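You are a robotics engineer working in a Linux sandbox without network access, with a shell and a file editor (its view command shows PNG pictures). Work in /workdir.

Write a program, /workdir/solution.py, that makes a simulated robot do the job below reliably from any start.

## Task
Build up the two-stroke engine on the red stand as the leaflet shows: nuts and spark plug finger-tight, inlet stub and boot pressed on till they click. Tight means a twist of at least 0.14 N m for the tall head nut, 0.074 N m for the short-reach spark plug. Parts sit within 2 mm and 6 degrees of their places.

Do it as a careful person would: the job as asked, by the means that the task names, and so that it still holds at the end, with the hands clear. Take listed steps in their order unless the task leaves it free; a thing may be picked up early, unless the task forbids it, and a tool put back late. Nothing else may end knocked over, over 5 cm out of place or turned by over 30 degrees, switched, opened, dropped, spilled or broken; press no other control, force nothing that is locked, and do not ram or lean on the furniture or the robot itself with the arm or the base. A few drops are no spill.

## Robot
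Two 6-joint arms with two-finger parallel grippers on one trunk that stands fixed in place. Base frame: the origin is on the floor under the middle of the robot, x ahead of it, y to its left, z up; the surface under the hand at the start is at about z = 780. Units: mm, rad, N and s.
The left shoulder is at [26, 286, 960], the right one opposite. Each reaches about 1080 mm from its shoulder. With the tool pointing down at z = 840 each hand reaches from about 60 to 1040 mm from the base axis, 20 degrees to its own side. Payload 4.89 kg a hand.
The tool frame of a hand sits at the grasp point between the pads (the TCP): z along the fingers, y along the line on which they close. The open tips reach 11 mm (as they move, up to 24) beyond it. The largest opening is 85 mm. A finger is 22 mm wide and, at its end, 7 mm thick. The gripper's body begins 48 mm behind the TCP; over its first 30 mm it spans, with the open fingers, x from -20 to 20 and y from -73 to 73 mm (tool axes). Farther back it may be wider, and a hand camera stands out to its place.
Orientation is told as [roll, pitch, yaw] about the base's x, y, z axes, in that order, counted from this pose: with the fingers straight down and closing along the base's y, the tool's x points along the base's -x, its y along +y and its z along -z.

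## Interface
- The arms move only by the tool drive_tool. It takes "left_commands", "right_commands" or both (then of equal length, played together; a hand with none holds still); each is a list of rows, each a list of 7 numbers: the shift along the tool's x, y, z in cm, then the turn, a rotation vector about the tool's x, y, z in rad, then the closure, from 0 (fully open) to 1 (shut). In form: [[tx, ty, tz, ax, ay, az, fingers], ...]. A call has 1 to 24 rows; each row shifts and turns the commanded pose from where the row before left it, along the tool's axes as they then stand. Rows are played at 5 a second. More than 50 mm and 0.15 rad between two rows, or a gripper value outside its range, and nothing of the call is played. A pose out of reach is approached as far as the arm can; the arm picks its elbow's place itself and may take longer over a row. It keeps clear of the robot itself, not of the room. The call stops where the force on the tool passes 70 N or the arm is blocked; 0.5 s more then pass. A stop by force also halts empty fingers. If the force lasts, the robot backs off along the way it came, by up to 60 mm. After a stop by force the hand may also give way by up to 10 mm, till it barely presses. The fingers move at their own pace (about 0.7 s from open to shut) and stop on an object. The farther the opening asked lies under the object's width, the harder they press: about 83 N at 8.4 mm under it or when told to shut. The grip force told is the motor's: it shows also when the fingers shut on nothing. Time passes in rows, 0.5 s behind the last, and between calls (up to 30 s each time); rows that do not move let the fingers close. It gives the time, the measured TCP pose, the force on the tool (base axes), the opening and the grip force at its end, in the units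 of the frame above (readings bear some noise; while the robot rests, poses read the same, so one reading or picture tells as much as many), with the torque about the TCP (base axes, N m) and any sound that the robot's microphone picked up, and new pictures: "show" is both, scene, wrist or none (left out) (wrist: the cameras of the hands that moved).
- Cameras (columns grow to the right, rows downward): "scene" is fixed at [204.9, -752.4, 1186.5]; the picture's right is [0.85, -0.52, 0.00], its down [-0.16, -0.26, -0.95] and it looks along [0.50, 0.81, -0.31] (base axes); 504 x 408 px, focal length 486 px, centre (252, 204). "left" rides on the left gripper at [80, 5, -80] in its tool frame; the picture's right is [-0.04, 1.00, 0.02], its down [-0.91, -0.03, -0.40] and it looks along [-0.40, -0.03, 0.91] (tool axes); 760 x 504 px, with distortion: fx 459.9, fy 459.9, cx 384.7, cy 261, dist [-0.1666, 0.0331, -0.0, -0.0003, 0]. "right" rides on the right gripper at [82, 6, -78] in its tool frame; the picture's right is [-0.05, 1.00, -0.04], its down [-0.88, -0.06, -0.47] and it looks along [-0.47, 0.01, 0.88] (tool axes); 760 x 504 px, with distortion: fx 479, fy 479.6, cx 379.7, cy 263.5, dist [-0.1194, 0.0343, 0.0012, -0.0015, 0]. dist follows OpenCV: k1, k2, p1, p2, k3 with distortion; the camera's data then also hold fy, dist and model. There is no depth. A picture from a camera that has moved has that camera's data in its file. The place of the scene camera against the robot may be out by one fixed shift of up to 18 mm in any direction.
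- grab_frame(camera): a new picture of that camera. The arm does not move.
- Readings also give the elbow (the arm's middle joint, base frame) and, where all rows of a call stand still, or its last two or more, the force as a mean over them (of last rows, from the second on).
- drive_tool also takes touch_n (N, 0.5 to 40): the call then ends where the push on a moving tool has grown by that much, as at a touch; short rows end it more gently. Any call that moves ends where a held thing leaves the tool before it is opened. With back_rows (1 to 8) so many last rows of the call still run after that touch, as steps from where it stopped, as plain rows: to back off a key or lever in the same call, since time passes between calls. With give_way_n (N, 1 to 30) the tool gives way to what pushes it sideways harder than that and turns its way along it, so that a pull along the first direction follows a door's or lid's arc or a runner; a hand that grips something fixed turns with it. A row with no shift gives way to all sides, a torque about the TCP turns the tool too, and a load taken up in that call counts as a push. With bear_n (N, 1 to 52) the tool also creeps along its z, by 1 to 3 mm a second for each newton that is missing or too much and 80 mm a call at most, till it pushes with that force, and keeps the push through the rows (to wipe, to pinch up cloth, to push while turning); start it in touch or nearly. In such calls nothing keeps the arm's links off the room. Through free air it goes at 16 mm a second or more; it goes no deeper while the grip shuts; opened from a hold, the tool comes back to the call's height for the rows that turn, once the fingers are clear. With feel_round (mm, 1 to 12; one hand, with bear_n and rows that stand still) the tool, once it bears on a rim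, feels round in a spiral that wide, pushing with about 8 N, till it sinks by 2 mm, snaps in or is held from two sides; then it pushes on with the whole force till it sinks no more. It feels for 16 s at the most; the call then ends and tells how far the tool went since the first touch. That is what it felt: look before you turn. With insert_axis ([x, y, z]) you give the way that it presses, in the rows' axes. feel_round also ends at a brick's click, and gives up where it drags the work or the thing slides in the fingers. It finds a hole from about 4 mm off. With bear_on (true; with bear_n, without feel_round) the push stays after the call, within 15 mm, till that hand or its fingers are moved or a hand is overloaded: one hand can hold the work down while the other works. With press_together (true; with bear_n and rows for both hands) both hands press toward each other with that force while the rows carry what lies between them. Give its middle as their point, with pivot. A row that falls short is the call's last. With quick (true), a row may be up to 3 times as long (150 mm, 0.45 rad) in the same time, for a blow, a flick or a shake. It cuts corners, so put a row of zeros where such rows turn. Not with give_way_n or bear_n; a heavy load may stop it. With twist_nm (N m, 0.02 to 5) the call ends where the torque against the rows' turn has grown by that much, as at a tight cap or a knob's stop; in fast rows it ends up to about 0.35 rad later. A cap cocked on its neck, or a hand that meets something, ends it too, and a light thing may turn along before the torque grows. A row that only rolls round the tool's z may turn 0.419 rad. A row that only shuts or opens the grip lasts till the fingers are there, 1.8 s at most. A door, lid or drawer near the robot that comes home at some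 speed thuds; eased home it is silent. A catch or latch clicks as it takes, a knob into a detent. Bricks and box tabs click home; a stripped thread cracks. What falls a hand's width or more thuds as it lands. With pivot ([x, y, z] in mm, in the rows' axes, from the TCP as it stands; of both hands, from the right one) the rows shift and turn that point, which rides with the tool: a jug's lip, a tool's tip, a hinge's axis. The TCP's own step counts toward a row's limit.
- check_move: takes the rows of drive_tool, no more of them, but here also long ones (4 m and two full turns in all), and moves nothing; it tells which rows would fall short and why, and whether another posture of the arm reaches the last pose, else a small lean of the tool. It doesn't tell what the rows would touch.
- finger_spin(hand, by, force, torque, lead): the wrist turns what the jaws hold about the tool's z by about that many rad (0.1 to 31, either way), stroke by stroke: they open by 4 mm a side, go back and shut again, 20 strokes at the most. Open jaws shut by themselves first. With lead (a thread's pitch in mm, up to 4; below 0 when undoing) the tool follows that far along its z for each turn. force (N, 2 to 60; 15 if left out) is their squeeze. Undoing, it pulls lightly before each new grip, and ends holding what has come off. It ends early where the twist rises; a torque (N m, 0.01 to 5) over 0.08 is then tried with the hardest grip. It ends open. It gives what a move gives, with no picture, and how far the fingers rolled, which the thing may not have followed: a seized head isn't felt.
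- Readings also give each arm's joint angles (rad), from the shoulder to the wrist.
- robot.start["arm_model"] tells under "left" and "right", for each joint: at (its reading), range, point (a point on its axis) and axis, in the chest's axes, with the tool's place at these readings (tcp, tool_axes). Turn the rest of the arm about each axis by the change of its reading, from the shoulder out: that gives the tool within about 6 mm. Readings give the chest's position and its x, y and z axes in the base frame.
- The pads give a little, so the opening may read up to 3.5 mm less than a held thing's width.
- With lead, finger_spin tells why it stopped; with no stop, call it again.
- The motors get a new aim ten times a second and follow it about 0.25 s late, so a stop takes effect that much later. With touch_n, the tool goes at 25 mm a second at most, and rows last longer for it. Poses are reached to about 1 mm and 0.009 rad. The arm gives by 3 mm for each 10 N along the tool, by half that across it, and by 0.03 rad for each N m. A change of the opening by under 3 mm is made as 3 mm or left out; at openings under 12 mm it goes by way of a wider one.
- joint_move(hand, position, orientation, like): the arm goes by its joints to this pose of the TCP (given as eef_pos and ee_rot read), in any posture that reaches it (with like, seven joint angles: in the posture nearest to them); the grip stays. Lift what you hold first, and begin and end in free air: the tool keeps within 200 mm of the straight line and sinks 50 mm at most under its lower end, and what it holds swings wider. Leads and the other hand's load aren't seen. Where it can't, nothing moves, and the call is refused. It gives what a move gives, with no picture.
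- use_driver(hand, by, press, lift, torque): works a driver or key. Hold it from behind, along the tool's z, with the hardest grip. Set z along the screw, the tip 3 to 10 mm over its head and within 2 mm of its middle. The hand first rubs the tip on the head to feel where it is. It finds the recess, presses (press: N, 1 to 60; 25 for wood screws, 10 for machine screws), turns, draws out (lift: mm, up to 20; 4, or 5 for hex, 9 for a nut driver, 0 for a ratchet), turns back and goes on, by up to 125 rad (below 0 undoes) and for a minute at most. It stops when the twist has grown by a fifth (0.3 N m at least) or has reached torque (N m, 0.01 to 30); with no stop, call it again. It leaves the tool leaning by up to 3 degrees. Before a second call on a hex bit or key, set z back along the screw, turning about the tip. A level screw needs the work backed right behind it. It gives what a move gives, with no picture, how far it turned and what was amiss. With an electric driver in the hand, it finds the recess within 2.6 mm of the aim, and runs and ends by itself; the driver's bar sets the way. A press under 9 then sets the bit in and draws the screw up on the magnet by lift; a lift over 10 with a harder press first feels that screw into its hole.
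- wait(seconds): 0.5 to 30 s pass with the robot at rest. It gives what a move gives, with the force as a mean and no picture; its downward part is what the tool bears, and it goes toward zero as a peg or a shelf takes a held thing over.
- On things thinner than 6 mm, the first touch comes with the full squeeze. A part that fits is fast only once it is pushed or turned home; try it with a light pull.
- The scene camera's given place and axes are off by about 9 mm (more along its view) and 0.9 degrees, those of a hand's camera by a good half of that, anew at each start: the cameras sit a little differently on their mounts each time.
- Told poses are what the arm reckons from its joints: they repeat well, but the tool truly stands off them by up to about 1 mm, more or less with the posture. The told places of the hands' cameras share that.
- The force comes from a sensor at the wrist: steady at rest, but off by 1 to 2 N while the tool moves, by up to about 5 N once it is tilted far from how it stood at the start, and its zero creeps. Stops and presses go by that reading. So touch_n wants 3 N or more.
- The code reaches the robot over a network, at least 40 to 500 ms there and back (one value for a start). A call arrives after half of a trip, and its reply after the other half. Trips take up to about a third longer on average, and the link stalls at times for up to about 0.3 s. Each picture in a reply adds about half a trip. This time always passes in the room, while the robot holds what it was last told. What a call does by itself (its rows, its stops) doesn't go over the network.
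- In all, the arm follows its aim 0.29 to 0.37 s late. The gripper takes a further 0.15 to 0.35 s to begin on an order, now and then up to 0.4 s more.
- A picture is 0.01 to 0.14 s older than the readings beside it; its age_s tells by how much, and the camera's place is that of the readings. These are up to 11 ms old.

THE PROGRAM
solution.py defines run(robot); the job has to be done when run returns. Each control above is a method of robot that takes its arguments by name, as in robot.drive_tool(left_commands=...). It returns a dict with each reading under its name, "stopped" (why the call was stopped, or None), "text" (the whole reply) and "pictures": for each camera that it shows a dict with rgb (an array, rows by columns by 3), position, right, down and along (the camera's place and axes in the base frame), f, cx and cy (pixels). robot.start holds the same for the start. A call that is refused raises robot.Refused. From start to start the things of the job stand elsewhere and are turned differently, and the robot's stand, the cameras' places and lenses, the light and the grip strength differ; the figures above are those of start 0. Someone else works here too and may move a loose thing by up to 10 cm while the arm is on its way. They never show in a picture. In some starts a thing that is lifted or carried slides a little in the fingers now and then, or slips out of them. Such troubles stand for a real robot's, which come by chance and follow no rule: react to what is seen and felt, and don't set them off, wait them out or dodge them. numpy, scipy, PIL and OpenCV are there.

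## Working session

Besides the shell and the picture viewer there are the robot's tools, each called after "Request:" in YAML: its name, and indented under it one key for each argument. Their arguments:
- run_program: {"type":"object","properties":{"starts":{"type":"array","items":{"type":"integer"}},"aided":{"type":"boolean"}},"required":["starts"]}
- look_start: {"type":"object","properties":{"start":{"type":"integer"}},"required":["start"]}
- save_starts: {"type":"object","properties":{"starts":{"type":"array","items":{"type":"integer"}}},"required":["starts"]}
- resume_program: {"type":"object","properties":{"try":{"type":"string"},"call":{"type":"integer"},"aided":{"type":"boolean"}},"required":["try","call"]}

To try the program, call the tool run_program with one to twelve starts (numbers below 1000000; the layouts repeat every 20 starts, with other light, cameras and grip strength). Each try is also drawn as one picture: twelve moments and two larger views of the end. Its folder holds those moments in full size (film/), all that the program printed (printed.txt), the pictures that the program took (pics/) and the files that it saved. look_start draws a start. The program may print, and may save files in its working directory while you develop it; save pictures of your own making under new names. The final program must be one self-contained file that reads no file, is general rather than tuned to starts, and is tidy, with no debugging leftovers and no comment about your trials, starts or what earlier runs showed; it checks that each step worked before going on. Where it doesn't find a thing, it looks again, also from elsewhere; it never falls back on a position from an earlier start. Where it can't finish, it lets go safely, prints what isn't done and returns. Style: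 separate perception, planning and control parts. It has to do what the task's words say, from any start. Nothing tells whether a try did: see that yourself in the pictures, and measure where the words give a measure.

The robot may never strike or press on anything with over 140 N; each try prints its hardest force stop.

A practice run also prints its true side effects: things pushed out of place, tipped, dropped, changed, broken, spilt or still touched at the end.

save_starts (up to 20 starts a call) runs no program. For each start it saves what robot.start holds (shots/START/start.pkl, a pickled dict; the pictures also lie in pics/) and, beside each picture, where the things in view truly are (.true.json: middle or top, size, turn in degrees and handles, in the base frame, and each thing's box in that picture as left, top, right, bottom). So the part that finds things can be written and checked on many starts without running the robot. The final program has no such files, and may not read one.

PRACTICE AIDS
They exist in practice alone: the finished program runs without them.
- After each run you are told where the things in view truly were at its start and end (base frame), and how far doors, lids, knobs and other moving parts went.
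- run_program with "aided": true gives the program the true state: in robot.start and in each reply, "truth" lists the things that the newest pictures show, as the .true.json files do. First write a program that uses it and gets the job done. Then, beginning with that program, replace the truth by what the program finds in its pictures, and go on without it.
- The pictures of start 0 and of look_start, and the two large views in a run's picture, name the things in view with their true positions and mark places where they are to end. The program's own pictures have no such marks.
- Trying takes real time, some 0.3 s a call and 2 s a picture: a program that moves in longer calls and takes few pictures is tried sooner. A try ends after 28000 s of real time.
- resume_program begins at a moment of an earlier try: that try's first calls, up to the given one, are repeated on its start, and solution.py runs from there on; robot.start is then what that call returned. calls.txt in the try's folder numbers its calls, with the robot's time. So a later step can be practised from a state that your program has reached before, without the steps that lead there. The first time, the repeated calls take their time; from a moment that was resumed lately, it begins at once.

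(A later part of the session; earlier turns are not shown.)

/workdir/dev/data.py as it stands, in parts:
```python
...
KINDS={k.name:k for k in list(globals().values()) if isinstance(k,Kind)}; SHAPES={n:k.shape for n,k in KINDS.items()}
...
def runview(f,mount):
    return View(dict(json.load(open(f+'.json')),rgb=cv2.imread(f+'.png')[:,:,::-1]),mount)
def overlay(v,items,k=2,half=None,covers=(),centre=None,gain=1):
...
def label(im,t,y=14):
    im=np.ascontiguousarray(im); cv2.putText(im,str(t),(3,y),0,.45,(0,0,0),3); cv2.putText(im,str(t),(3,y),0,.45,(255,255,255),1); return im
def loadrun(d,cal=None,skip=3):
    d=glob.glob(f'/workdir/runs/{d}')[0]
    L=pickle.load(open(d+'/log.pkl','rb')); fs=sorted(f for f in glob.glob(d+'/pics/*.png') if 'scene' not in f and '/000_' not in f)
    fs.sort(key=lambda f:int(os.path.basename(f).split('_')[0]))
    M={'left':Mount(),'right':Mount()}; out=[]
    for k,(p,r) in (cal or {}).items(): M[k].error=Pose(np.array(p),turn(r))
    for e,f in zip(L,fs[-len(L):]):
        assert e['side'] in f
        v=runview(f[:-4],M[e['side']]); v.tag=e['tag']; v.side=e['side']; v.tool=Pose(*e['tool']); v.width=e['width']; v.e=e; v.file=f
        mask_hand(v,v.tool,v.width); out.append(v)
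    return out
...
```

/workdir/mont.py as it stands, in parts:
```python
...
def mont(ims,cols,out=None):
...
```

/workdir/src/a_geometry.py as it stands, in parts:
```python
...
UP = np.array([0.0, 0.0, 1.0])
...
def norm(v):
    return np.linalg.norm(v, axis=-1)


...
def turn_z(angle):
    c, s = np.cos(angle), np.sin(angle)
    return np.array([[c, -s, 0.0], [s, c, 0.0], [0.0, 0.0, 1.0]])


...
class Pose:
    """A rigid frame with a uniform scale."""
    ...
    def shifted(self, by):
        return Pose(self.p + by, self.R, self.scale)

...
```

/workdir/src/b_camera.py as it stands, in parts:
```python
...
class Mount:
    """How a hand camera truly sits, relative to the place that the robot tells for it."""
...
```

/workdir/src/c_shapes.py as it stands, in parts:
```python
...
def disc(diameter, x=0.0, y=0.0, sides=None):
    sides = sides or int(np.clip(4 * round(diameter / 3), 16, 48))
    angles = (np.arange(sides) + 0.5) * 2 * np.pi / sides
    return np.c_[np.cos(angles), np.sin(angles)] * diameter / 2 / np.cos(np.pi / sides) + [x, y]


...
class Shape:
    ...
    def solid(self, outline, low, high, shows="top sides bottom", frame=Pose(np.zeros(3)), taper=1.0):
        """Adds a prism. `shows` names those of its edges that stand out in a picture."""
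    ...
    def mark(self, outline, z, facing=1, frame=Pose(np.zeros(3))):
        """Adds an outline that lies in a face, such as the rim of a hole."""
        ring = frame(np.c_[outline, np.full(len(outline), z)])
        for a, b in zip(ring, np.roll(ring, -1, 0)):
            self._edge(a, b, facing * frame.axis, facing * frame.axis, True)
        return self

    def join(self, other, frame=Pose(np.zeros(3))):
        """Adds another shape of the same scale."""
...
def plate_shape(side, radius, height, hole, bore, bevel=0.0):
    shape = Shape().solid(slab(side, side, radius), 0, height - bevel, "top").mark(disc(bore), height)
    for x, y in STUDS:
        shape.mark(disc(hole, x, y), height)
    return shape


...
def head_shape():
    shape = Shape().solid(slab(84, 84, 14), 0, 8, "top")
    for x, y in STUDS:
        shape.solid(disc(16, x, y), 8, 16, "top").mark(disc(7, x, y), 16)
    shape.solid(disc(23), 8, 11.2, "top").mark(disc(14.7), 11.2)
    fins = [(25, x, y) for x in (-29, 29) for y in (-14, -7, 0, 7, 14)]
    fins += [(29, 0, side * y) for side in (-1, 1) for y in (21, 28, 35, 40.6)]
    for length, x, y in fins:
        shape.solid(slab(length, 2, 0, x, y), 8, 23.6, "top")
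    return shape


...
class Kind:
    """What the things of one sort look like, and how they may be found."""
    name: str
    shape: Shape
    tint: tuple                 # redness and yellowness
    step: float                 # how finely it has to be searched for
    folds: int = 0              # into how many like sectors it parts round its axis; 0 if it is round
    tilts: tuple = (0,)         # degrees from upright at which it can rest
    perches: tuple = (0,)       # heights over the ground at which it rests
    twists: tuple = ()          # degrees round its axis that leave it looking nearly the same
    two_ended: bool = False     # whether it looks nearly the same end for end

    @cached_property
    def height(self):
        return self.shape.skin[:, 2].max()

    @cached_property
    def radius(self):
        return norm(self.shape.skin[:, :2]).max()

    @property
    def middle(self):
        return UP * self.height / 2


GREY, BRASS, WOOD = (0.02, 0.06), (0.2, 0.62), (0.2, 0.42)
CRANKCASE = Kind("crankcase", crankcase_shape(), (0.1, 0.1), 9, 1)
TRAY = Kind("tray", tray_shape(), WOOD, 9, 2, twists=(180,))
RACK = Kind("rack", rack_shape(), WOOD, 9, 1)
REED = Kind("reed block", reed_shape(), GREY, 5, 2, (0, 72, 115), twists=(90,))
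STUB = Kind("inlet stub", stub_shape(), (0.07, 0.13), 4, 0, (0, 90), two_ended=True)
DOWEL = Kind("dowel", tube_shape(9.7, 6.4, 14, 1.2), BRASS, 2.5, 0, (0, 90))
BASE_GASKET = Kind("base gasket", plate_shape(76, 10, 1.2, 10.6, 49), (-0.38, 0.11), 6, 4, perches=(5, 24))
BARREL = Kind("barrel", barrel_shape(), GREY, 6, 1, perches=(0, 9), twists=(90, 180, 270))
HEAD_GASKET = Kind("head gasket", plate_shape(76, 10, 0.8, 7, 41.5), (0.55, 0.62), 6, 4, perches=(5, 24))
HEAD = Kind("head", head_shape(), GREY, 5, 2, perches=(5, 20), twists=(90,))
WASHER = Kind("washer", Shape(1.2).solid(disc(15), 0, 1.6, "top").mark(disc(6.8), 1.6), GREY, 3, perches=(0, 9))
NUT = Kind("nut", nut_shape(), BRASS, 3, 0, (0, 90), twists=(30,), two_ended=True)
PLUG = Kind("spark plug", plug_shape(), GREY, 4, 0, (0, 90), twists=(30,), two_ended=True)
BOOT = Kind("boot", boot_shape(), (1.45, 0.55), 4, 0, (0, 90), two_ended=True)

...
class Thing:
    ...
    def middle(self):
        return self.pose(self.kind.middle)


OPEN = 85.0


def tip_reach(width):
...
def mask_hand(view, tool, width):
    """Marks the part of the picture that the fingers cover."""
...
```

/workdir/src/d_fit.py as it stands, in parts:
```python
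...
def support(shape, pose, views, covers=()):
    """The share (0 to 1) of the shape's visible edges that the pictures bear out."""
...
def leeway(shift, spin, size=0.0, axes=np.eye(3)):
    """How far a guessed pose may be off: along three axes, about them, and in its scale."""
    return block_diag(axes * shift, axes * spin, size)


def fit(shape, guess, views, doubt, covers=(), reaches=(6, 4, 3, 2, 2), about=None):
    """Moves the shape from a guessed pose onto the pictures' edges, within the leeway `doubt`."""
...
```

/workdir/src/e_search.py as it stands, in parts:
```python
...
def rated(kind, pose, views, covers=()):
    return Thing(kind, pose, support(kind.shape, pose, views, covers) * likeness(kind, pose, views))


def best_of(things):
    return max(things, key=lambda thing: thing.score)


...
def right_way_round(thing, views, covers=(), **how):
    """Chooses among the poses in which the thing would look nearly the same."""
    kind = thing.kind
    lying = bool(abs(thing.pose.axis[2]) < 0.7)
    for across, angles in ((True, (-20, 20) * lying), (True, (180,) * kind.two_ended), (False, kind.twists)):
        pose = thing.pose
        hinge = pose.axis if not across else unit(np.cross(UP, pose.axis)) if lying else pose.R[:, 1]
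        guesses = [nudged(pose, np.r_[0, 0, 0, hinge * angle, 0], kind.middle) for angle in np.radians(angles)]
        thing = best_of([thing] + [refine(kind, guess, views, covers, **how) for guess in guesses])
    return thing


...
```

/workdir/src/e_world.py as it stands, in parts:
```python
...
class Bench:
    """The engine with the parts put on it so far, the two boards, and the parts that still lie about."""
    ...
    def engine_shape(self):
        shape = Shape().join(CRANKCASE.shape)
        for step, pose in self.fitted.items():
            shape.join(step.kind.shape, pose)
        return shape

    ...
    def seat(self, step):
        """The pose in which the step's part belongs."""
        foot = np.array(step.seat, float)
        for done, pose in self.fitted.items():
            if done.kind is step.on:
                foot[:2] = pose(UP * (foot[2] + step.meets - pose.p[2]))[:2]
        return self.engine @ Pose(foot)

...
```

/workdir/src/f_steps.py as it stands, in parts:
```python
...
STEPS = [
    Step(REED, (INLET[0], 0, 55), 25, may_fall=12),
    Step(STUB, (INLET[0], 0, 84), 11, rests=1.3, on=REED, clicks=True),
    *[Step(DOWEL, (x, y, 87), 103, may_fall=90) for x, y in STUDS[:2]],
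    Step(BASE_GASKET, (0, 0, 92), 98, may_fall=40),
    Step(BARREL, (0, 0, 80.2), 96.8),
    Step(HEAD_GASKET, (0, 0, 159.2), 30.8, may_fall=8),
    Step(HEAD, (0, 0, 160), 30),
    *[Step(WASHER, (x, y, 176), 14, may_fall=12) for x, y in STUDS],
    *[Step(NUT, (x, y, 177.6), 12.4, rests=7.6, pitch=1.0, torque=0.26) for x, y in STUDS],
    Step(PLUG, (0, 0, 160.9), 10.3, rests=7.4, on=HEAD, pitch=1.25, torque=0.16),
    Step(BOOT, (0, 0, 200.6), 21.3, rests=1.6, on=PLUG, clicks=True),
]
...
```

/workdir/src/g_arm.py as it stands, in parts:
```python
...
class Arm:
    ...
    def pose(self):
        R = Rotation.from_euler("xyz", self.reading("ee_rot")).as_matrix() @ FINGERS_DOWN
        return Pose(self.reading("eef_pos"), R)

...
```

```bash
cd /workdir && cut -c1-150 runs/020_start3/printed.txt | head -75; ls runs/020_start3/pics | head; ls runs/020_start3/pics | wc -l
```

```text
  engine 0.78 [672.    11.37 780.  ] y-91.9 t0.0 s 0.9243
  cal 5 788 0.16 [ 3.52  1.88 -1.11] [-8.34 -2.04  0.32]
  engine 0.77 [682.65  15.17 771.41] y-91.9 t0.0 s 0.9495
  cal 10 1386 0.21 [4.14 1.66 1.35] [-7.83 -4.25  2.92]
  engine 0.77 [682.55  15.15 771.95] y-92.1 t0.0 s 0.9423
  search wa87 wa84 wa84 wa83 in81 re77 do74 do69 bo68 nu55 nu52 nu54 nu55 sp54
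  cal 9 2222 0.15 [-2.56  0.52 -5.92] [0.93 1.44 2.02]
  search ba92 he92 ba86 he67
STEP 0 reed block t 110 call 42 real 130
    plan seat [ 724. -139.  791.] 0.1/0.0 a0.00 h33 p2.5 s0 open 8.0 fall 0.0
    again #20 0.73 [0.65 0.51 0.  ] 0 deg
      146 to4 d[  1.   -0.1 -12.4] F[ 0.5 -1.   0.4] Tz0.00 w28.4/0  
    hand #21 0.74 [-0.24  0.13 -0.  ] [ 0.   0.  -0.1] w20.9/24
    hand #22 0.73 [0.34 0.14 0.  ] [ 0.  0. -0.] w20.9/25
    follow [-0.  -0.2  0. ] 0.07
      160 to4.5 d[ 0.3 -0.4 -8.6] F[ 0.7 -0.5  0.2] Tz0.02 w20.9/24  
      162 to4.5 d[  0.5   0.8 -16.5] F[ 0.5 -0.4  1.2] Tz-0.01 w20.9/24 STOP 
    lower aim [-0.34  0.03] left 0.8 meets 23.6 fall 0.0
    follow [0.17 0.73 0.  ] -0.12
    seat #24 0.77 [0.65 0.46 0.44] y0.3 t0.1
reed block: on
STEP 1 inlet stub t 174 call 66 real 183
    plan seat [ 721. -290.  796.] 0.0/0.0 a0.00 h17 p5 s0 open 8.0 fall 0.0
    again #25 0.70 [0.51 0.56 0.  ] 0 deg
      182 to4 d[  0.5   0.1 -21.7] F[-0.1 -0.4  0.1] Tz0.01 w37.3/0  
      183 to4 d[-0.5  0.1 -0.9] F[ 0.4 -0.5  0.4] Tz0.02 w37.3/0  
    hand #26 0.54 [ 0.49 -0.26  0.  ] [-0. -0.  0.] w26.5/8
    hand #27 0.66 [-0.07  0.72 -0.  ] [0. 0. 0.] w28.8/16
    follow [-0.16  0.35  0.  ] 0.04
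      196 to4.5 d[ 0.  -0.2 -8.4] F[ 0.3  0.  -0.1] Tz0.01 w28.8/17  
      197 to4.5 d[ 0.2  0.3 -2.3] F[ 0.4 -0.4  0.3] Tz0.01 w28.8/17 STOP 
    lower aim [-0.1  -0.21] left 0.8 meets 9.1 fall 0.0
      206 to5 d[ -0.5  -0.8 -13.9] F[ 0.2 -0.3  1.2] Tz0.01 w19.3/0 STOP 
      208 be18 d[ 0.4  0.3 -0.4] F[-2.2 -1.5 17.9] Tz0.02 w19.6/1  
      211 be36 d[ 0.2  0.4 -1.7] F[-6.1 -2.9 33.3] Tz0.02 w20.0/4  heard: snap
      212  d[-0.4 -0.7 13.2] F[-0.3 -0.2 -0.1] Tz-0.03 w18.4/0 stopped in row 2 (right hand): the held thing left the tool; the commanded pose is now 
    follow [ 0.4 -0.7  0. ] -0.00
    seat #29 0.76 [-1.   -1.12  1.16] y-0.0 t0.2
inlet stub: on
STEP 2 dowel t 221 call 92 real 238
    plan seat [ 763. -299.  787.] 0.5/0.0 a0.50 h10.5 p2.5 s4 open 8.0 fall 0.0
    again #30 0.74 [0.48 0.73 0.  ] 0 deg
      229 to4 d[ -0.1   0.  -11.4] F[ 0.3 -0.3  1.2] Tz0.02 w17.6/0  
    hand #31 0.55 [-0.42  0.17  0.23] [-0.  0. -0.] w9.2/30
    hand #32 0.70 [ 0.39 -0.06 -0.21] [ 0. -0.  0.] w9.2/30
    follow [-0.04 -0.14  0.  ] -0.00
      244 to4.5 d[-0.3  0.7 -8.7] F[-0.2 -1.1  1.6] Tz0.05 w9.2/30  
      249 to4.5 d[  0.2   0.2 -88.6] F[ 0.3 -0.6  0.1] Tz0.03 w9.2/30 STOP 
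      250 be8 d[ 0.  -0.2 -0.3] F[-3.7  2.   5.6] Tz0.05 w9.2/30  
      260 be8,fe3 d[-0.1 -3.5 -1.2] F[-2.8 -2.2  1.1] Tz0.03 w9.2/31 stopped in row 3 (right hand): it sank and bears again, or is held from two sides
    lower aim [ 0.21 -0.99] left 0.8 meets 97.1 fall 0.0
    follow [-0.38 -3.49  0.  ] 0.69
    seat #34 0.74 [0.26 0.01 0.78] y-0.0 t0.0
dowel: on
STEP 3 dowel t 271 call 115 real 302
    plan seat [ 574. -181.  787.] 0.5/0.0 a0.50 h10.5 p2.5 s4 open 8.0 fall 0.0
    again #35 0.68 [0.84 0.78 0.  ] 0 deg
      282 to4 d[  0.    1.2 -10.4] F[-0.6 -0.7  1. ] Tz0.04 w17.3/0  
    hand #36 0.73 [-0.78 -0.06  0.43] [-0.  0. -0.] w9.2/30
    hand #37 0.75 [ 0.37  0.32 -0.2 ] [0. 0. 0.] w9.2/30
    follow [-0.19 -0.21  0.  ] 0.08
      296 to4.5 d[ -0.1   0.5 -10. ] F[-2.6  2.   0.5] Tz0.03 w9.2/30  
      298 to4.5 d[  0.    0.1 -10.6] F[-1.8  1.1 -0.3] Tz0.04 w9.2/29 STOP 
      299 be8 d[-0.6  0.6 -8.6] F[ 4.4 -4.7  0.9] Tz0.03 w9.2/29  
      301 to4.5 d[-0.1  0.3 -3.8] F[-0.3  0.3 -0.6] Tz0.01 w9.2/29 STOP 
      302 be8 d[-0.3  0.9 -6.3] F[ 4.2 -6.7  1.4] Tz0.02 w9.2/30  
      304 to4.5 d[-0.7  0.4 -7.1] F[ 1.3 -2.4 -1.4] Tz0.05 w9.2/30 STOP 
      305 be8 d[-0.7  1.3 -2.5] F[ 5.2 -6.   0.7] Tz-0.02 w9.2/30  
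      307 to4.5 d[-0.8  0.9 -2.4] F[ 2.9 -1.4 -1.5] Tz0.01 w9.2/30 STOP 
      308 be8 d[-0.8  1.7 -3.9] F[ 5.4 -5.7  0.4] Tz-0.01 w9.2/30  
      310 to4.5 d[-0.1  0.7 -3.6] F[ 2.2 -3.  -1.1] Tz0.02 w9.2/30 STOP 
      311 be8 d[-0.9  0.8 -1.8] F[ 4.9 -6.   1.4] Tz-0.02 w9.2/29  
    lower aim [0.14 0.19] left 39.5 meets 97.1 fall 0.0
    follow [-3.42  1.69  0.  ] 0.77
    seat #39 0.12 [ 0.09 -0.83 11.98] y-0.0 t0.0
000_left.json
000_left.png
000_right.json
000_right.png
000_scene.json
000_scene.png
004_right.json
004_right.png
007_right.json
007_right.png
158
```

```bash
cd /workdir && cat mont.py; sed -n 50,58p runs/020_start2/calls.txt | cut -c1-260; python3 - <<'E'
import re
s=open('/workdir/dev/data.py').read()
i=s.index('def loadrun')
s=s[:i]+'''def loadrun(d):
    d=glob.glob(f'/workdir/runs/{d}')[0]
    L=pickle.load(open(d+'/log.pkl','rb')); fs=[f for f in glob.glob(d+'/pics/*.png') if 'scene' not in f and '/000_' not in f]
    fs.sort(key=lambda f:int(os.path.basename(f).split('_')[0]))
    M={'left':Mount(),'right':Mount()}
    for k,t in L['mounts'].items(): M[k].error=Pose(*t)
    def get(i):
        e,f=L['log'][i],fs[i]; assert e['side'] in f
        v=runview(f[:-4],M[e['side']]); v.side=e['side']; v.tool=Pose(*e['tool']); v.width=e['width']; v.e=e; v.file=f; v.i=i
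        v.fits=[(t,k,Pose(*p),sc) for t,k,p,sc in e['fits']]
        mask_hand(v,v.tool,v.width); return v
    get.L=L; get.n=len(L['log']); get.dir=d
    return get
def benchof(get,k):
    R=get.L['states'][k]; b=Bench(Pose(*R['engine'])); b.fitted={STEPS[i]:Pose(*p) for i,p in R['fitted']}
    b.boards={KINDS[n]:Thing(KINDS[n],Pose(*p)) for n,p in R['boards']}; b.loose=[Thing(KINDS[n],Pose(*p),.6) for n,p in R['loose']]; return b
'''
open('/workdir/dev/data.py','w').write(s)
open('/workdir/dev/sh.py','w').write('''# sh.py RUN i j k ... [half=130 k=2 cols=5 raw=1 full=1]: crops of logged pictures with the fits drawn -> v/a.png
from data import *
o=dict(half=130,k=2,cols=5,raw=0,full=0,gain=1); ims=[]
for a in sys.argv[1:]:
    if '=' in a: o[a.split('=')[0]]=eval(a.split('=')[1])
for a in sys.argv[1:]:
    if '=' in a: continue
    if 'start' in a: G=loadrun(a); nm=a.split('start')[1]; continue
    v=G(int(a)); it=[(k,p) for t,k,p,s in v.fits if k!='engine']
    c=np.mean([p(KINDS[k].middle) for k,p in it],0) if it else v.pose([0,0,150])
    im=overlay(v,[] if o['raw'] else it,o['k'],None if o['full'] else o['half'],centre=c,gain=o['gain'])
    ims.append(label(im,'s%s #%s '%(nm,a)+' '.join('%s %.2f'%(t,s) for t,k,p,s in v.fits[:2] if k!='engine')))
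while len(ims)%min(o['cols'],len(ims)): ims.append(ims[0]*0)
cv2.imwrite('/workdir/v/a.png',np.vstack([np.hstack(ims[i:i+o['cols']]) for i in range(0,len(ims),o['cols'])]))
''')
E
cd dev && python3 sh.py 020_start2 93 94 95 96 97 98 99 118 119 124 half=150 k=2.2
```

```text
import sys,cv2,numpy as np
def mont(ims,cols,out=None):
    h=max(i.shape[0] for i in ims);w=max(i.shape[1] for i in ims)
    rows=(len(ims)+cols-1)//cols
    M=np.zeros((rows*h,cols*w,3),np.uint8)
    for k,i in enumerate(ims):
        if i.ndim==2:i=np.dstack([i]*3)
        M[k//cols*h:k//cols*h+i.shape[0],k%cols*w:k%cols*w+i.shape[1]]=i
    if out: cv2.imwrite(out,M)
    return M
if __name__=='__main__':
    mont([cv2.imread(f) for f in sys.argv[3:]],int(sys.argv[2]),sys.argv[1])
50 147.6 s drive_tool
51 149.2 s drive_tool
52 151.3 s drive_tool
53 152.9 s drive_tool
54 154.3 s drive_tool
55 155.7 s drive_tool
56 160.6 s drive_tool
57 160.8 s grab_frame
58 163.2 s drive_tool
```

View /workdir/v/a.png

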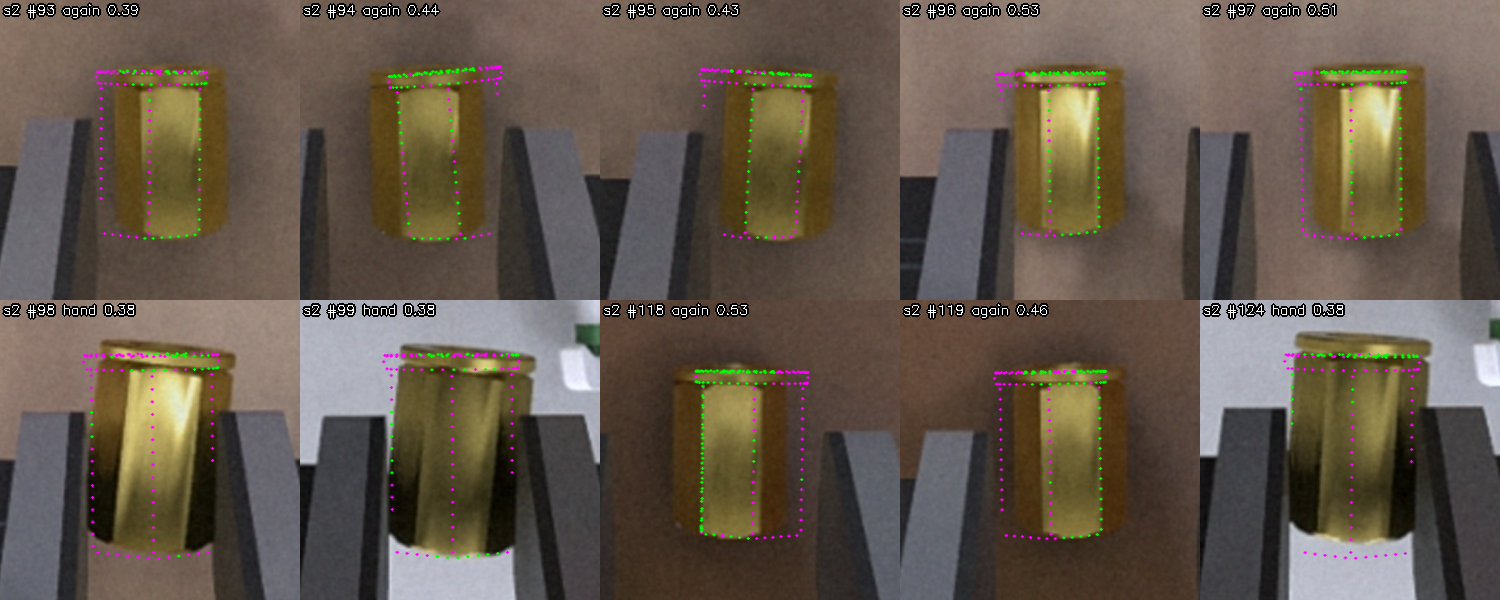

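```bash
cd /workdir; grep -n -A8 "def grip" dev/x0.py | head -30; grep -h -i "grip\|clos" runs/009_start0/printed.txt runs/011_start0/printed.txt runs/012_start0/printed.txt | cut -c1-170 | head -14; cd dev; python3 - <<'E'
from data import *
G=loadrun('020_start2')
for i in (92,97,):
    for t in G.L['log'][i]['truth'] or []: print(i,{k:v for k,v in t.items() if k in('name','centre','size','foot_top_z','yaw','tilt')})
print(G.L['states'][12]['engine'])
E
```

```text
grip 15.1 [717.7, -296.6, 840.5] [-0.002, 0.0, -0.719] F [-0.4, -0.3, 0.6] T [0.03, -0.05, 0.02] w 20.3 16.8 None
grip 51.0 [613.9, -338.5, 814.8] [-0.004, 0.004, 0.002] F [-0.2, 0.0, 1.2] T [-0.02, -0.01, 0.03] w 25.5 4.4 None
grip 93.4 [523.0, -207.1, 818.8] [-0.007, 0.005, 1.499] F [-0.5, 0.2, -0.1] T [-0.03, -0.07, 0.03] w 9.1 25.1 None
grip 126.0 [731.3, -113.4, 820.1] [-0.002, 0.003, 0.801] F [-0.3, -0.2, 2.9] T [0.03, -0.12, 0.03] w 9.6 49.6 None
grip 249.8 [661.6, 188.1, 866.7] [-0.002, -0.002, 1.993] F [0.9, 0.2, 1.1] T [0.0, -0.1, -0.03] w 23.1 71.9 
grip 302.7 [492.1, 322.8, 818.6] [-0.003, -0.007, 0.283] F [0.1, -0.3, 0.3] T [0.03, 0.01, 0.0] w 72.0 18.4 
grip 345.1 [598.9, 358.4, 837.0] [-0.005, -0.004, 0.347] F [-0.6, -0.4, 0.7] T [0.06, -0.1, -0.01] w 22.1 81.4 
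grip 391.6 [538.6, -139.9, 818.5] [0.0, -0.002, 1.496] F [-0.6, -0.1, 0.7] T [0.01, -0.08, 0.02] w 13.5 16.3 
grip 442.3 [647.1, -169.7, 814.8] [0.002, 0.501, 2.808] F [-0.1, 0.2, 1.2] T [-0.02, 0.01, 0.05] w 13.3 47.4 
92 {'name': 'reed valve block', 'centre': [475.0, -122.0, 866.0], 'size': [43.0, 49.0, 43.0], 'yaw': 93.0, 'tilt': 0, 'foot_top_z': [845.0, 888.0]}
92 {'name': 'green base gasket', 'centre': [471.0, -43.0, 885.0], 'size': [81.0, 81.0, 1.0], 'yaw': -87.0, 'tilt': 0, 'foot_top_z': [885.0, 886.0]}
92 {'name': 'finned cylinder barrel', 'centre': [478.0, -43.0, 914.0], 'size': [90.0, 104.0, 84.0], 'yaw': 92.0, 'tilt': 0, 'foot_top_z': [872.0, 956.0]}
92 {'name': 'copper head gasket', 'centre': [471.0, -43.0, 957.0], 'size': [81.0, 81.0, 1.0], 'yaw': -88.0, 'tilt': 0, 'foot_top_z': [956.0, 958.0]}
92 {'name': 'cylinder head', 'centre': [471.0, -43.0, 970.0], 'size': [90.0, 90.0, 26.0], 'yaw': 94.0, 'tilt': 0, 'foot_top_z': [958.0, 983.0]}
92 {'name': 'hollow dowel', 'centre': [440.0, -14.0, 887.0], 'size': [11.0, 11.0, 15.0], 'yaw': 117.0, 'tilt': 0, 'foot_top_z': [879.0, 894.0]}
92 {'name': 'head washer', 'centre': [443.0, -74.0, 978.0], 'size': [16.0, 16.0, 2.0], 'yaw': 95.0, 'tilt': 0, 'foot_top_z': [977.0, 979.0]}
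92 {'name': 'hollow dowel', 'centre': [502.0, -71.0, 887.0], 'size': [11.0, 11.0, 15.0], 'yaw': 63.0, 'tilt': 0, 'foot_top_z': [879.0, 894.0]}
92 {'name': 'head washer', 'centre': [439.0, -14.0, 978.0], 'size': [16.0, 16.0, 2.0], 'yaw': -31.0, 'tilt': 0, 'foot_top_z': [977.0, 979.0]}
92 {'name': 'head washer', 'centre': [500.0, -12.0, 978.0], 'size': [16.0, 16.0, 2.0], 'yaw': -63.0, 'tilt': 0, 'foot_top_z': [977.0, 979.0]}
92 {'name': 'head washer', 'centre': [502.0, -71.0, 978.0], 'size': [16.0, 16.0, 2.0], 'yaw': -54.0, 'tilt': 0, 'foot_top_z': [977.0, 979.0]}
92 {'name': 'rubber inlet stub', 'centre': [475.0, -122.0, 893.0], 'size': [33.0, 33.0, 34.0], 'yaw': -37.0, 'tilt': 0, 'foot_top_z': [876.0, 910.0]}
92 {'name': 'tall head nut', 'centre': [540.0, -304.0, 803.0], 'size': [15.0, 15.0, 21.0], 'yaw': -56.0, 'tilt': 93, 'foot_top_z': [792.0, 814.0]}
92 {'name': 'tall head nut', 'centre': [388.0, -319.0, 803.0], 'size': [15.0, 15.0, 21.0], 'yaw': -23.0, 'tilt': 92, 'foot_top_z': [792.0, 813.0]}
92 {'name': 'tall head nut', 'centre': [552.0, -372.0, 803.0], 'size': [15.0, 15.0, 21.0], 'yaw': -32.0, 'tilt': 93, 'foot_top_z': [792.0, 814.0]}
92 {'name': 'tall head nut', 'centre': [531.0, -208.0, 803.0], 'size': [15.0, 15.0, 21.0], 'yaw': -172.0, 'tilt': 93, 'foot_top_z': [792.0, 814.0]}
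97 {'name': 'reed valve block', 'centre': [475.0, -122.0, 866.0], 'size': [43.0, 49.0, 43.0], 'yaw': 93.0, 'tilt': 0, 'foot_top_z': [845.0, 888.0]}
97 {'name': 'green base gasket', 'centre': [471.0, -43.0, 885.0], 'size': [81.0, 81.0, 1.0], 'yaw': -87.0, 'tilt': 0, 'foot_top_z': [885.0, 886.0]}
97 {'name': 'finned cylinder barrel', 'centre': [478.0, -43.0, 914.0], 'size': [90.0, 104.0, 84.0], 'yaw': 92.0, 'tilt': 0, 'foot_top_z': [872.0, 956.0]}
97 {'name': 'copper head gasket', 'centre': [471.0, -43.0, 957.0], 'size': [81.0, 81.0, 1.0], 'yaw': -88.0, 'tilt': 0, 'foot_top_z': [956.0, 958.0]}
97 {'name': 'cylinder head', 'centre': [471.0, -43.0, 970.0], 'size': [90.0, 90.0, 26.0], 'yaw': 94.0, 'tilt': 0, 'foot_top_z': [958.0, 983.0]}
97 {'name': 'hollow dowel', 'centre': [440.0, -14.0, 887.0], 'size': [11.0, 11.0, 15.0], 'yaw': 117.0, 'tilt': 0, 'foot_top_z': [879.0, 894.0]}
97 {'name': 'head washer', 'centre': [443.0, -74.0, 978.0], 'size': [16.0, 16.0, 2.0], 'yaw': 95.0, 'tilt': 0, 'foot_top_z': [977.0, 979.0]}
97 {'name': 'hollow dowel', 'centre': [502.0, -71.0, 887.0], 'size': [11.0, 11.0, 15.0], 'yaw': 63.0, 'tilt': 0, 'foot_top_z': [879.0, 894.0]}
97 {'name': 'head washer', 'centre': [439.0, -14.0, 978.0], 'size': [16.0, 16.0, 2.0], 'yaw': -31.0, 'tilt': 0, 'foot_top_z': [977.0, 979.0]}
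97 {'name': 'head washer', 'centre': [500.0, -12.0, 978.0], 'size': [16.0, 16.0, 2.0], 'yaw': -63.0, 'tilt': 0, 'foot_top_z': [977.0, 979.0]}
97 {'name': 'head washer', 'centre': [502.0, -71.0, 978.0], 'size': [16.0, 16.0, 2.0], 'yaw': -54.0, 'tilt': 0, 'foot_top_z': [977.0, 979.0]}
97 {'name': 'rubber inlet stub', 'centre': [475.0, -122.0, 893.0], 'size': [33.0, 33.0, 34.0], 'yaw': -37.0, 'tilt': 0, 'foot_top_z': [876.0, 910.0]}
97 {'name': 'tall head nut', 'centre': [540.0, -304.0, 803.0], 'size': [15.0, 15.0, 21.0], 'yaw': -56.0, 'tilt': 93, 'foot_top_z': [792.0, 814.0]}
97 {'name': 'tall head nut', 'centre': [388.0, -319.0, 803.0], 'size': [15.0, 15.0, 21.0], 'yaw': -23.0, 'tilt': 92, 'foot_top_z': [792.0, 813.0]}
97 {'name': 'tall head nut', 'centre': [552.0, -372.0, 803.0], 'size': [15.0, 15.0, 21.0], 'yaw': -32.0, 'tilt': 93, 'foot_top_z': [792.0, 814.0]}
97 {'name': 'tall head nut', 'centre': [531.0, -208.0, 803.0], 'size': [15.0, 15.0, 21.0], 'yaw': -172.0, 'tilt': 93, 'foot_top_z': [792.0, 814.0]}
(array([470.96, -43.25, 785.56]), array([[ 0.04,  1.  ,  0.  ],
       [-1.  ,  0.04,  0.  ],
       [ 0.  ,  0.  ,  1.  ]]), np.float64(1.0707953817618159))
```

```bash
cd /workdir && cut -c1-150 runs/020_start2/printed.txt | sed -n '231,300p' | grep -v "follow\|again\|has moved"
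```

```text
      871 to6 d[  0.2  -0.2 -14. ] F[ 0.2 -0.1 -0.9] Tz0.02 w22.3/0  
  the nut is not on its thread
    seat #101 0.10 [ 0.29 -0.09  8.93] y33.7 t0.0
    plan seat [ 542. -307.  803.] 4.2/3.3 a1.25 h13 p1 s0 open 4.0 fall 0.0
      902 to4 d[  0.5  -0.7 -15.2] F[ 0.5 -0.2 -0.6] Tz0.00 w18.3/0  
    hand #103 0.43 [-0.07  0.26 -0.02] [-0.3  0.   0.8] w14.8/27
    hand #104 0.44 [0.36 0.09 0.12] [ 0.  0. -0.] w14.8/26
      916 to4.5 d[-0.2 -0.4 -5.4] F[-0.4 -1.9 -0.7] Tz0.05 w14.8/26 STOP 
      917 be8 d[0.1 0.  0. ] F[-6.3 -4.8  1.2] Tz0.07 w14.8/27  
      933 be8,fe3 d[52.6 32.9 -8.2] F[ 0.7  0.2 -0.6] Tz0.05 w12.8/21  
    lower aim [-0.21  0.03] left -5.5 meets 5.1 fall 0.0
      934 heard: thud
      948 to6 d[  0.1   0.2 -14.8] F[-0.3 -0.3 -1.1] Tz0.01 w22.0/0  
  the nut is not on its thread
    seat #106 0.10 [0.28 0.06 8.89] y32.6 t0.0
    plan DETOUR nut [ 548. -370.  803.] 3.8/1.7 a2.07 h7 p1 s0 open 8.0 fall 0.0
    plan DETOUR nut [ 550. -373.  803.] 3.8/1.7 a2.07 h7 p1 s0 open 8.0 fall 0.0
      992 to4 d[ -0.4  -0.3 -16.8] F[ 0.1  1.1 -0.3] Tz0.06 w22.9/0  
    hand #109 0.48 [-0.33 -0.38  0.18] [-0.1  0.  -0.3] w14.8/26
      1005 to4 d[  0.4   0.1 -19.5] F[0.4 0.8 1.2] Tz-0.03 w14.8/26  
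    plan seat [ 555. -485.  793.] 0.0/0.0 a1.07 h13 p1 s0 open 8.0 fall 0.0
      1016 to4 d[ -0.4  -0.6 -15.1] F[ 0.1 -0.6 -0.3] Tz-0.01 w22.0/0  
    hand #111 0.40 [ 0.26 -0.24  0.14] [-0.3 -0.   0.5] w15.1/26
    hand #112 0.48 [0.75 0.23 0.41] [-0.3 -0.   0.5] w15.1/25
      1030 to4.5 d[ 0.  -1.  -3.4] F[ 0.4 -0.2 -1.6] Tz0.07 w14.8/25 STOP 
      1032 be8 d[ 0.2  0.3 -0.4] F[-5.5 -6.2 -0.2] Tz0.01 w14.8/25  
      1054 be8,fe3 d[ 58.1  36.8 -15.1] F[ 0.4 -0.7 -0.8] Tz0.13 w12.8/20  
    lower aim [0.16 0.19] left -11.9 meets 5.1 fall 0.0
      1055 heard: thud
      1070 to6 d[ -0.2   0.8 -14.8] F[ 0.2  0.2 -1.4] Tz0.02 w22.0/0  
  the nut is not on its thread
    seat #114 0.10 [0.18 0.08 8.99] y34.3 t0.0
    plan DETOUR nut [ 384. -318.  803.] 4.1/1.9 a1.57 h10 p1 s0 E open 8.0 fall 0.0
    plan DETOUR nut [ 390. -320.  803.] 4.2/2.0 a1.57 h10 p-2.5 s0 E open 8.0 fall 0.0
      1112 to4 d[-0.1 -1.7 -8.6] F[ 0.6 -0.5 -1.5] Tz0.01 w29.3/0  
    hand #117 0.37 [ 0.36  0.41 -0.  ] [ 0.  -0.   0.1] w21.5/34
      1122 to4 d[ -0.1   0.3 -19.7] F[ 0.5  0.6 -1.5] Tz0.03 w21.5/34 STOP 
    plan seat [ 416. -496.  793.] 0.0/0.0 a1.07 h13 p1 s0 open 8.0 fall 0.0
    plan seat [ 416. -491.  793.] 0.0/0.0 a1.07 h13 p1 s0 open 8.0 fall 0.0
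    plan seat [ 416. -497.  793.] 0.0/0.0 a1.07 h13 p1 s0 open 8.0 fall 0.0
    plan seat [ 416. -491.  793.] 0.0/0.0 a1.07 h13 p1 s0 open 8.0 fall 0.0
    plan seat [ 416. -496.  793.] 0.0/0.0 a1.07 h13 p1 s0 open 8.0 fall 0.0
      1147 to4 d[ -0.4   0.6 -14.7] F[ 0.8 -0.8 -0.5] Tz-0.02 w22.9/0  
      1148 to4 d[ 0.   0.  -0.4] F[ 0.6 -0.7 -0.2] Tz-0.03 w22.9/0  
    hand #123 0.33 [-0.06 -0.06 -0.03] [-0.2  0.   0.3] w14.8/27
    hand #124 0.38 [ 0.31 -0.06  0.17] [-0.1 -0.   0.3] w14.8/26
      1165 to4.5 d[ 0.2 -0.8 -1.9] F[ 1.1  0.  -0.9] Tz0.09 w14.8/25 STOP 
```

```bash
cd /workdir/dev; python3 - <<'E'
from data import *
G=loadrun('020_start2'); b=benchof(G,12)
ims=[]
for i in (91,92,100,101):
    v=G(i); c=b.seat(STEPS[11 if i<99 else 12])(UP*2)
    ims.append(overlay(v,[(b.engine_shape(),b.engine)],4,190,centre=c))
for i in (91,92,100,101):
    v=G(i); c=b.seat(STEPS[11 if i<99 else 12])(UP*2)
    ims.append(overlay(v,[],4,190,centre=c))
mont(ims,4,'../v/a.png')
E
```

```text
(no output)
```

View /workdir/v/a.png

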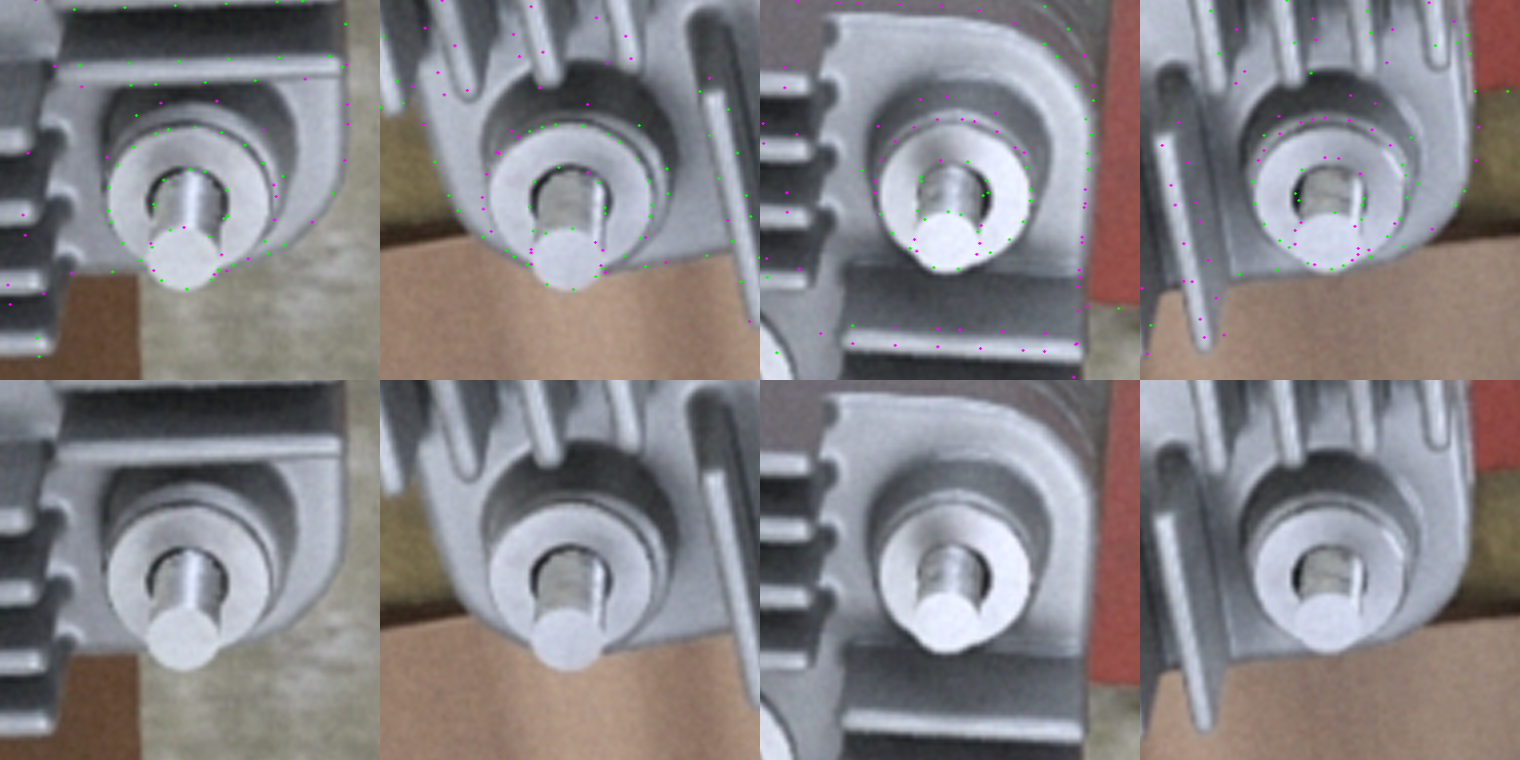

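```bash
cd /workdir/dev && python3 - <<'E'
from data import *
G=loadrun('020_start3'); b=benchof(G,3)
ims=[]
for i in (38,39):
    v=G(i); b.engine=[p for t,k,p,s in v.fits if k=='engine'][0]; c=b.seat(STEPS[3])(UP*2)
    ims.append(overlay(v,[(b.engine_shape(),b.engine),('dowel',b.seat(STEPS[3]))],1))
    print([ (t['centre'],t['tilt']) for t in v.e['truth'] if 'dowel' in t['name']],b.seat(STEPS[3])(UP*7), support(b.engine_shape(),b.engine,[v]))
mont(ims,2,'../v/a.png')
E
```

```text
[([653.0, 45.0, 861.0], 1), ([705.0, -9.0, 861.0], 1)] [705.02 -13.5  860.53] 0.2314148458991098
[([653.0, 45.0, 861.0], 1), ([705.0, -9.0, 861.0], 1)] [705.02 -13.5  860.53] 0.24864941639923152
```

View /workdir/v/a.png

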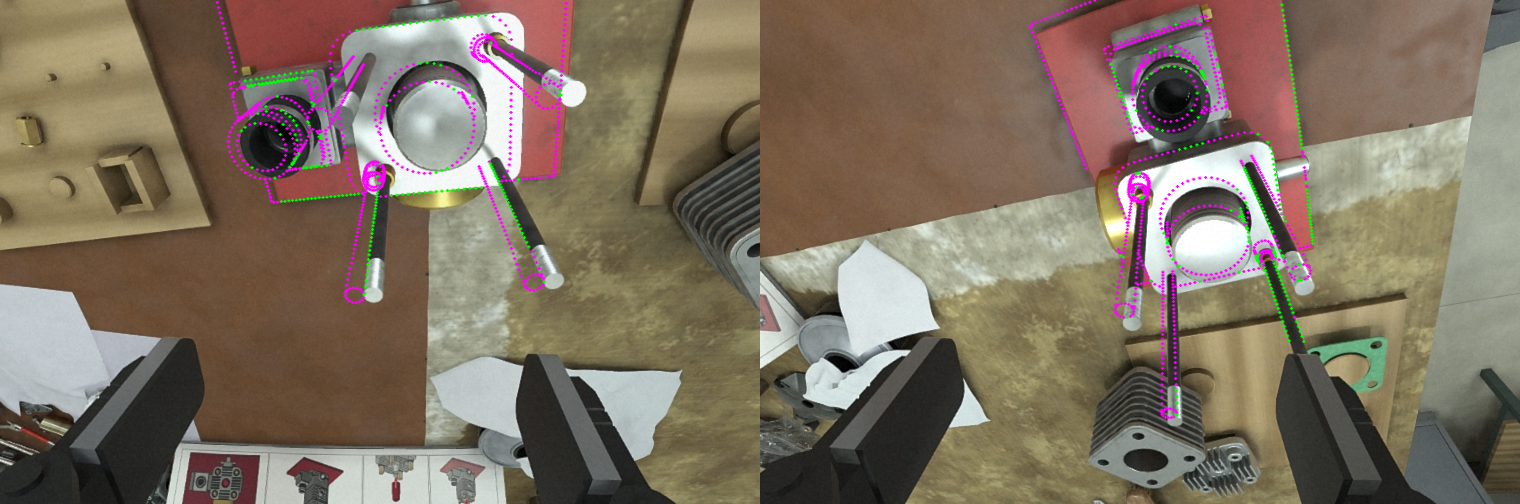

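```bash
cd /workdir && cat > dev/ed.py <<'E'
def sub(f,*pairs):
    p='/workdir/'+f; s=open(p).read()
    for a,b in zip(pairs[::2],pairs[1::2]):
        assert s.count(a)==1,(f,s.count(a),a)
        s=s.replace(a,b)
    open(p,'w').write(s)
def cut(f,a,b,new):
    """replace from the start of a up to (not including) b; b=None: to the end"""
    p='/workdir/'+f; s=open(p).read(); assert s.count(a)==1,(f,s.count(a),a)
    i=s.index(a); j=s.index(b,i+1) if b else len(s)
    open(p,'w').write(s[:i]+new+s[j:])
E
cd dev && python3 - <<'E'
from ed import *
sub('src/c_shapes.py',
'shape.solid(disc(16, x, y), 8, 16, "top").mark(disc(7, x, y), 16)','shape.solid(disc(17.6, x, y), 8, 18, "top").mark(disc(7, x, y), 18)',
'''    step: float                 # how finely it has to be searched for
''','''    step: float                 # how finely it has to be searched for
    sure: float                 # score from which it counts as found
''',
'(0.1, 0.1), 9, 1)','(0.1, 0.1), 9, 0.45, 1)','WOOD, 9, 2,','WOOD, 9, 0.45, 2,','WOOD, 9, 1)','WOOD, 9, 0.45, 1)',
'GREY, 5, 2, (0, 72','GREY, 5, 0.5, 2, (0, 72','(0.07, 0.13), 4, 0,','(0.07, 0.13), 4, 0.5, 0,','BRASS, 2.5, 0,','BRASS, 2.5, 0.48, 0,',
'(-0.38, 0.11), 6, 4,','(-0.38, 0.11), 6, 0.55, 4,','GREY, 6, 1,','GREY, 6, 0.5, 1,','plate_shape(76, 10, 0.8, 7, 41.5), (0.55, 0.62), 6, 4,','plate_shape(76, 10, 1.2, 7, 41.5), (0.55, 0.62), 6, 0.55, 4,',
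'GREY, 5, 2, perches','GREY, 5, 0.42, 2, perches','1.6), GREY, 3, perches','1.6), GREY, 3, 0.55, perches','BRASS, 3, 0, (0, 90)','BRASS, 3, 0.4, 0, (0, 93)','GREY, 4, 0,','GREY, 4, 0.38, 0,','(1.45, 0.55), 4, 0,','(1.45, 0.55), 4, 0.42, 0,',
'''        return self.pose(self.kind.middle)
''','''        return self.pose(self.kind.middle)

    @property
    def sureness(self):
        return self.score / self.kind.sure
''')
sub('src/f_steps.py','(0, 0, 160), 30)','(0, 0, 160.4), 29.6)','(x, y, 176), 14, may_fall=12)','(x, y, 178.4), 11.6, may_fall=9.5)','(x, y, 177.6), 12.4, rests=7.6','(x, y, 180), 10, rests=5.4','(0, 0, 160.9), 10.3','(0, 0, 161.3), 10.3','(0, 0, 200.6)','(0, 0, 201)')
sub('src/e_search.py','(False, kind.twists)):','(False, twists)):','''< 0.7)
    for across''','''< 0.7)
    twists = kind.twists if kind.folds or not lying else ()     # a hexagon lies on one of its flats
    for across''')
E
cat > t9.py <<'E'
from data import *
G=loadrun('020_start2')
ims=[]
def loose(kind,guess,v,covers=()):
    d=leeway((3,3,3),(.1,.1,.3),axes=guess.R)
    return rated(kind,fit(kind.shape,guess,[v],d,covers,(12,9,6,4,3,2,2)),[v])
for i in (93,96,97,118,98,99,103,104,109,111,112,117,123,124,116):
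    v=G(i); p=[p for t,k,p,s in v.fits if k=='nut'][0]
    out=[best_of([loose(NUT,(p@Pose(np.zeros(3),turn_z(np.radians(a)))).shifted(v.tool.R[:,1]*dy),v) for dy in (-2.5,0,2.5)]) for a in (0,30)]
    b=best_of(out); print(i,['%.2f'%o.score for o in out],v.tool.R.T@(b.middle-p(NUT.middle)),np.degrees(v.tool.R.T@np.cross(p.axis,b.pose.axis)),'depth %.1f'%norm(b.middle-v.pose.p), [(np.array(t['centre'])-b.middle).round(1) for t in v.e['truth'] if 'nut' in t['name'] and norm(t['centre']-b.middle)<12])
    ims.append(label(overlay(v,[('nut',b.pose)],2.2,130),i))
mont(ims,5,'../v/a.png')
E
python3 t9.py
```

```text
93 ['0.61', '0.60'] [ 0.53  2.64 -0.14] [ 0.5   3.27 -0.97] depth 157.2 [array([ 0.3, -0.2,  0. ])]
96 ['0.67', '0.66'] [ 0.79  2.53 -0.05] [-0.02  3.15  0.05] depth 160.5 [array([ 0., -0., -0.])]
97 ['0.68', '0.68'] [ 0.87  2.47 -0.17] [ 0.02  2.93 -0.01] depth 156.6 [array([ 0.3, -0.2, -0.2])]
118 ['0.68', '0.66'] [ 0.82 -2.81 -0.42] [ 0.15  2.59 -0.37] depth 156.1 [array([ 0.8, -0.1, -0.7])]
98 ['0.72', '0.71'] [ 1.21  0.81 -0.27] [-2.79  2.5   5.17] depth 129.3 [array([-0. ,  0.5, -0. ])]
99 ['0.60', '0.67'] [ 1.54  0.91 -1.07] [-2.61 -0.28  4.82] depth 128.6 [array([0.8, 1.1, 0.8])]
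103 ['0.68', '0.68'] [ 0.44  0.13 -0.07] [-0.47  2.48  1.29] depth 128.7 [array([ 0., -0., -0.])]
104 ['0.70', '0.71'] [-0.26 -0.09  0.34] [-0.34  3.85  0.86] depth 129.2 [array([-0. ,  0.2, -0.2])]
109 ['0.48', '0.72'] [0.1  0.04 0.51] [-0.22  2.28 -0.45] depth 133.8 [array([0.9, 1.2, 0.2])]
111 ['0.66', '0.65'] [ 1.32  0.35 -0.84] [-2.09  2.93  3.75] depth 128.7 [array([ 0.9,  0.6, -1. ])]
112 ['0.63', '0.64'] [ 0.32  0.77 -1.35] [-1.65 -3.67  3.17] depth 129.0 [array([0.8, 1.3, 0.6])]
117 ['0.72', '0.74'] [ 1.93 -0.58  1.  ] [2.67 0.01 0.35] depth 132.4 [array([-0.3,  0.8,  1.4])]
123 ['0.67', '0.66'] [1.5  0.87 0.62] [-1.81 -0.28  3.33] depth 130.1 [array([-0. ,  0.4, -0.2])]
124 ['0.70', '0.70'] [ 2.87  0.73 -0.31] [-1.42 -0.01  2.61] depth 128.8 [array([1.5, 1.6, 0.8])]
116 ['0.71', '0.72'] [ 2.95 -0.24 -0.08] [ 2.79 -0.11  1.86] depth 147.7 [array([0.4, 0.6, 0.3])]
```

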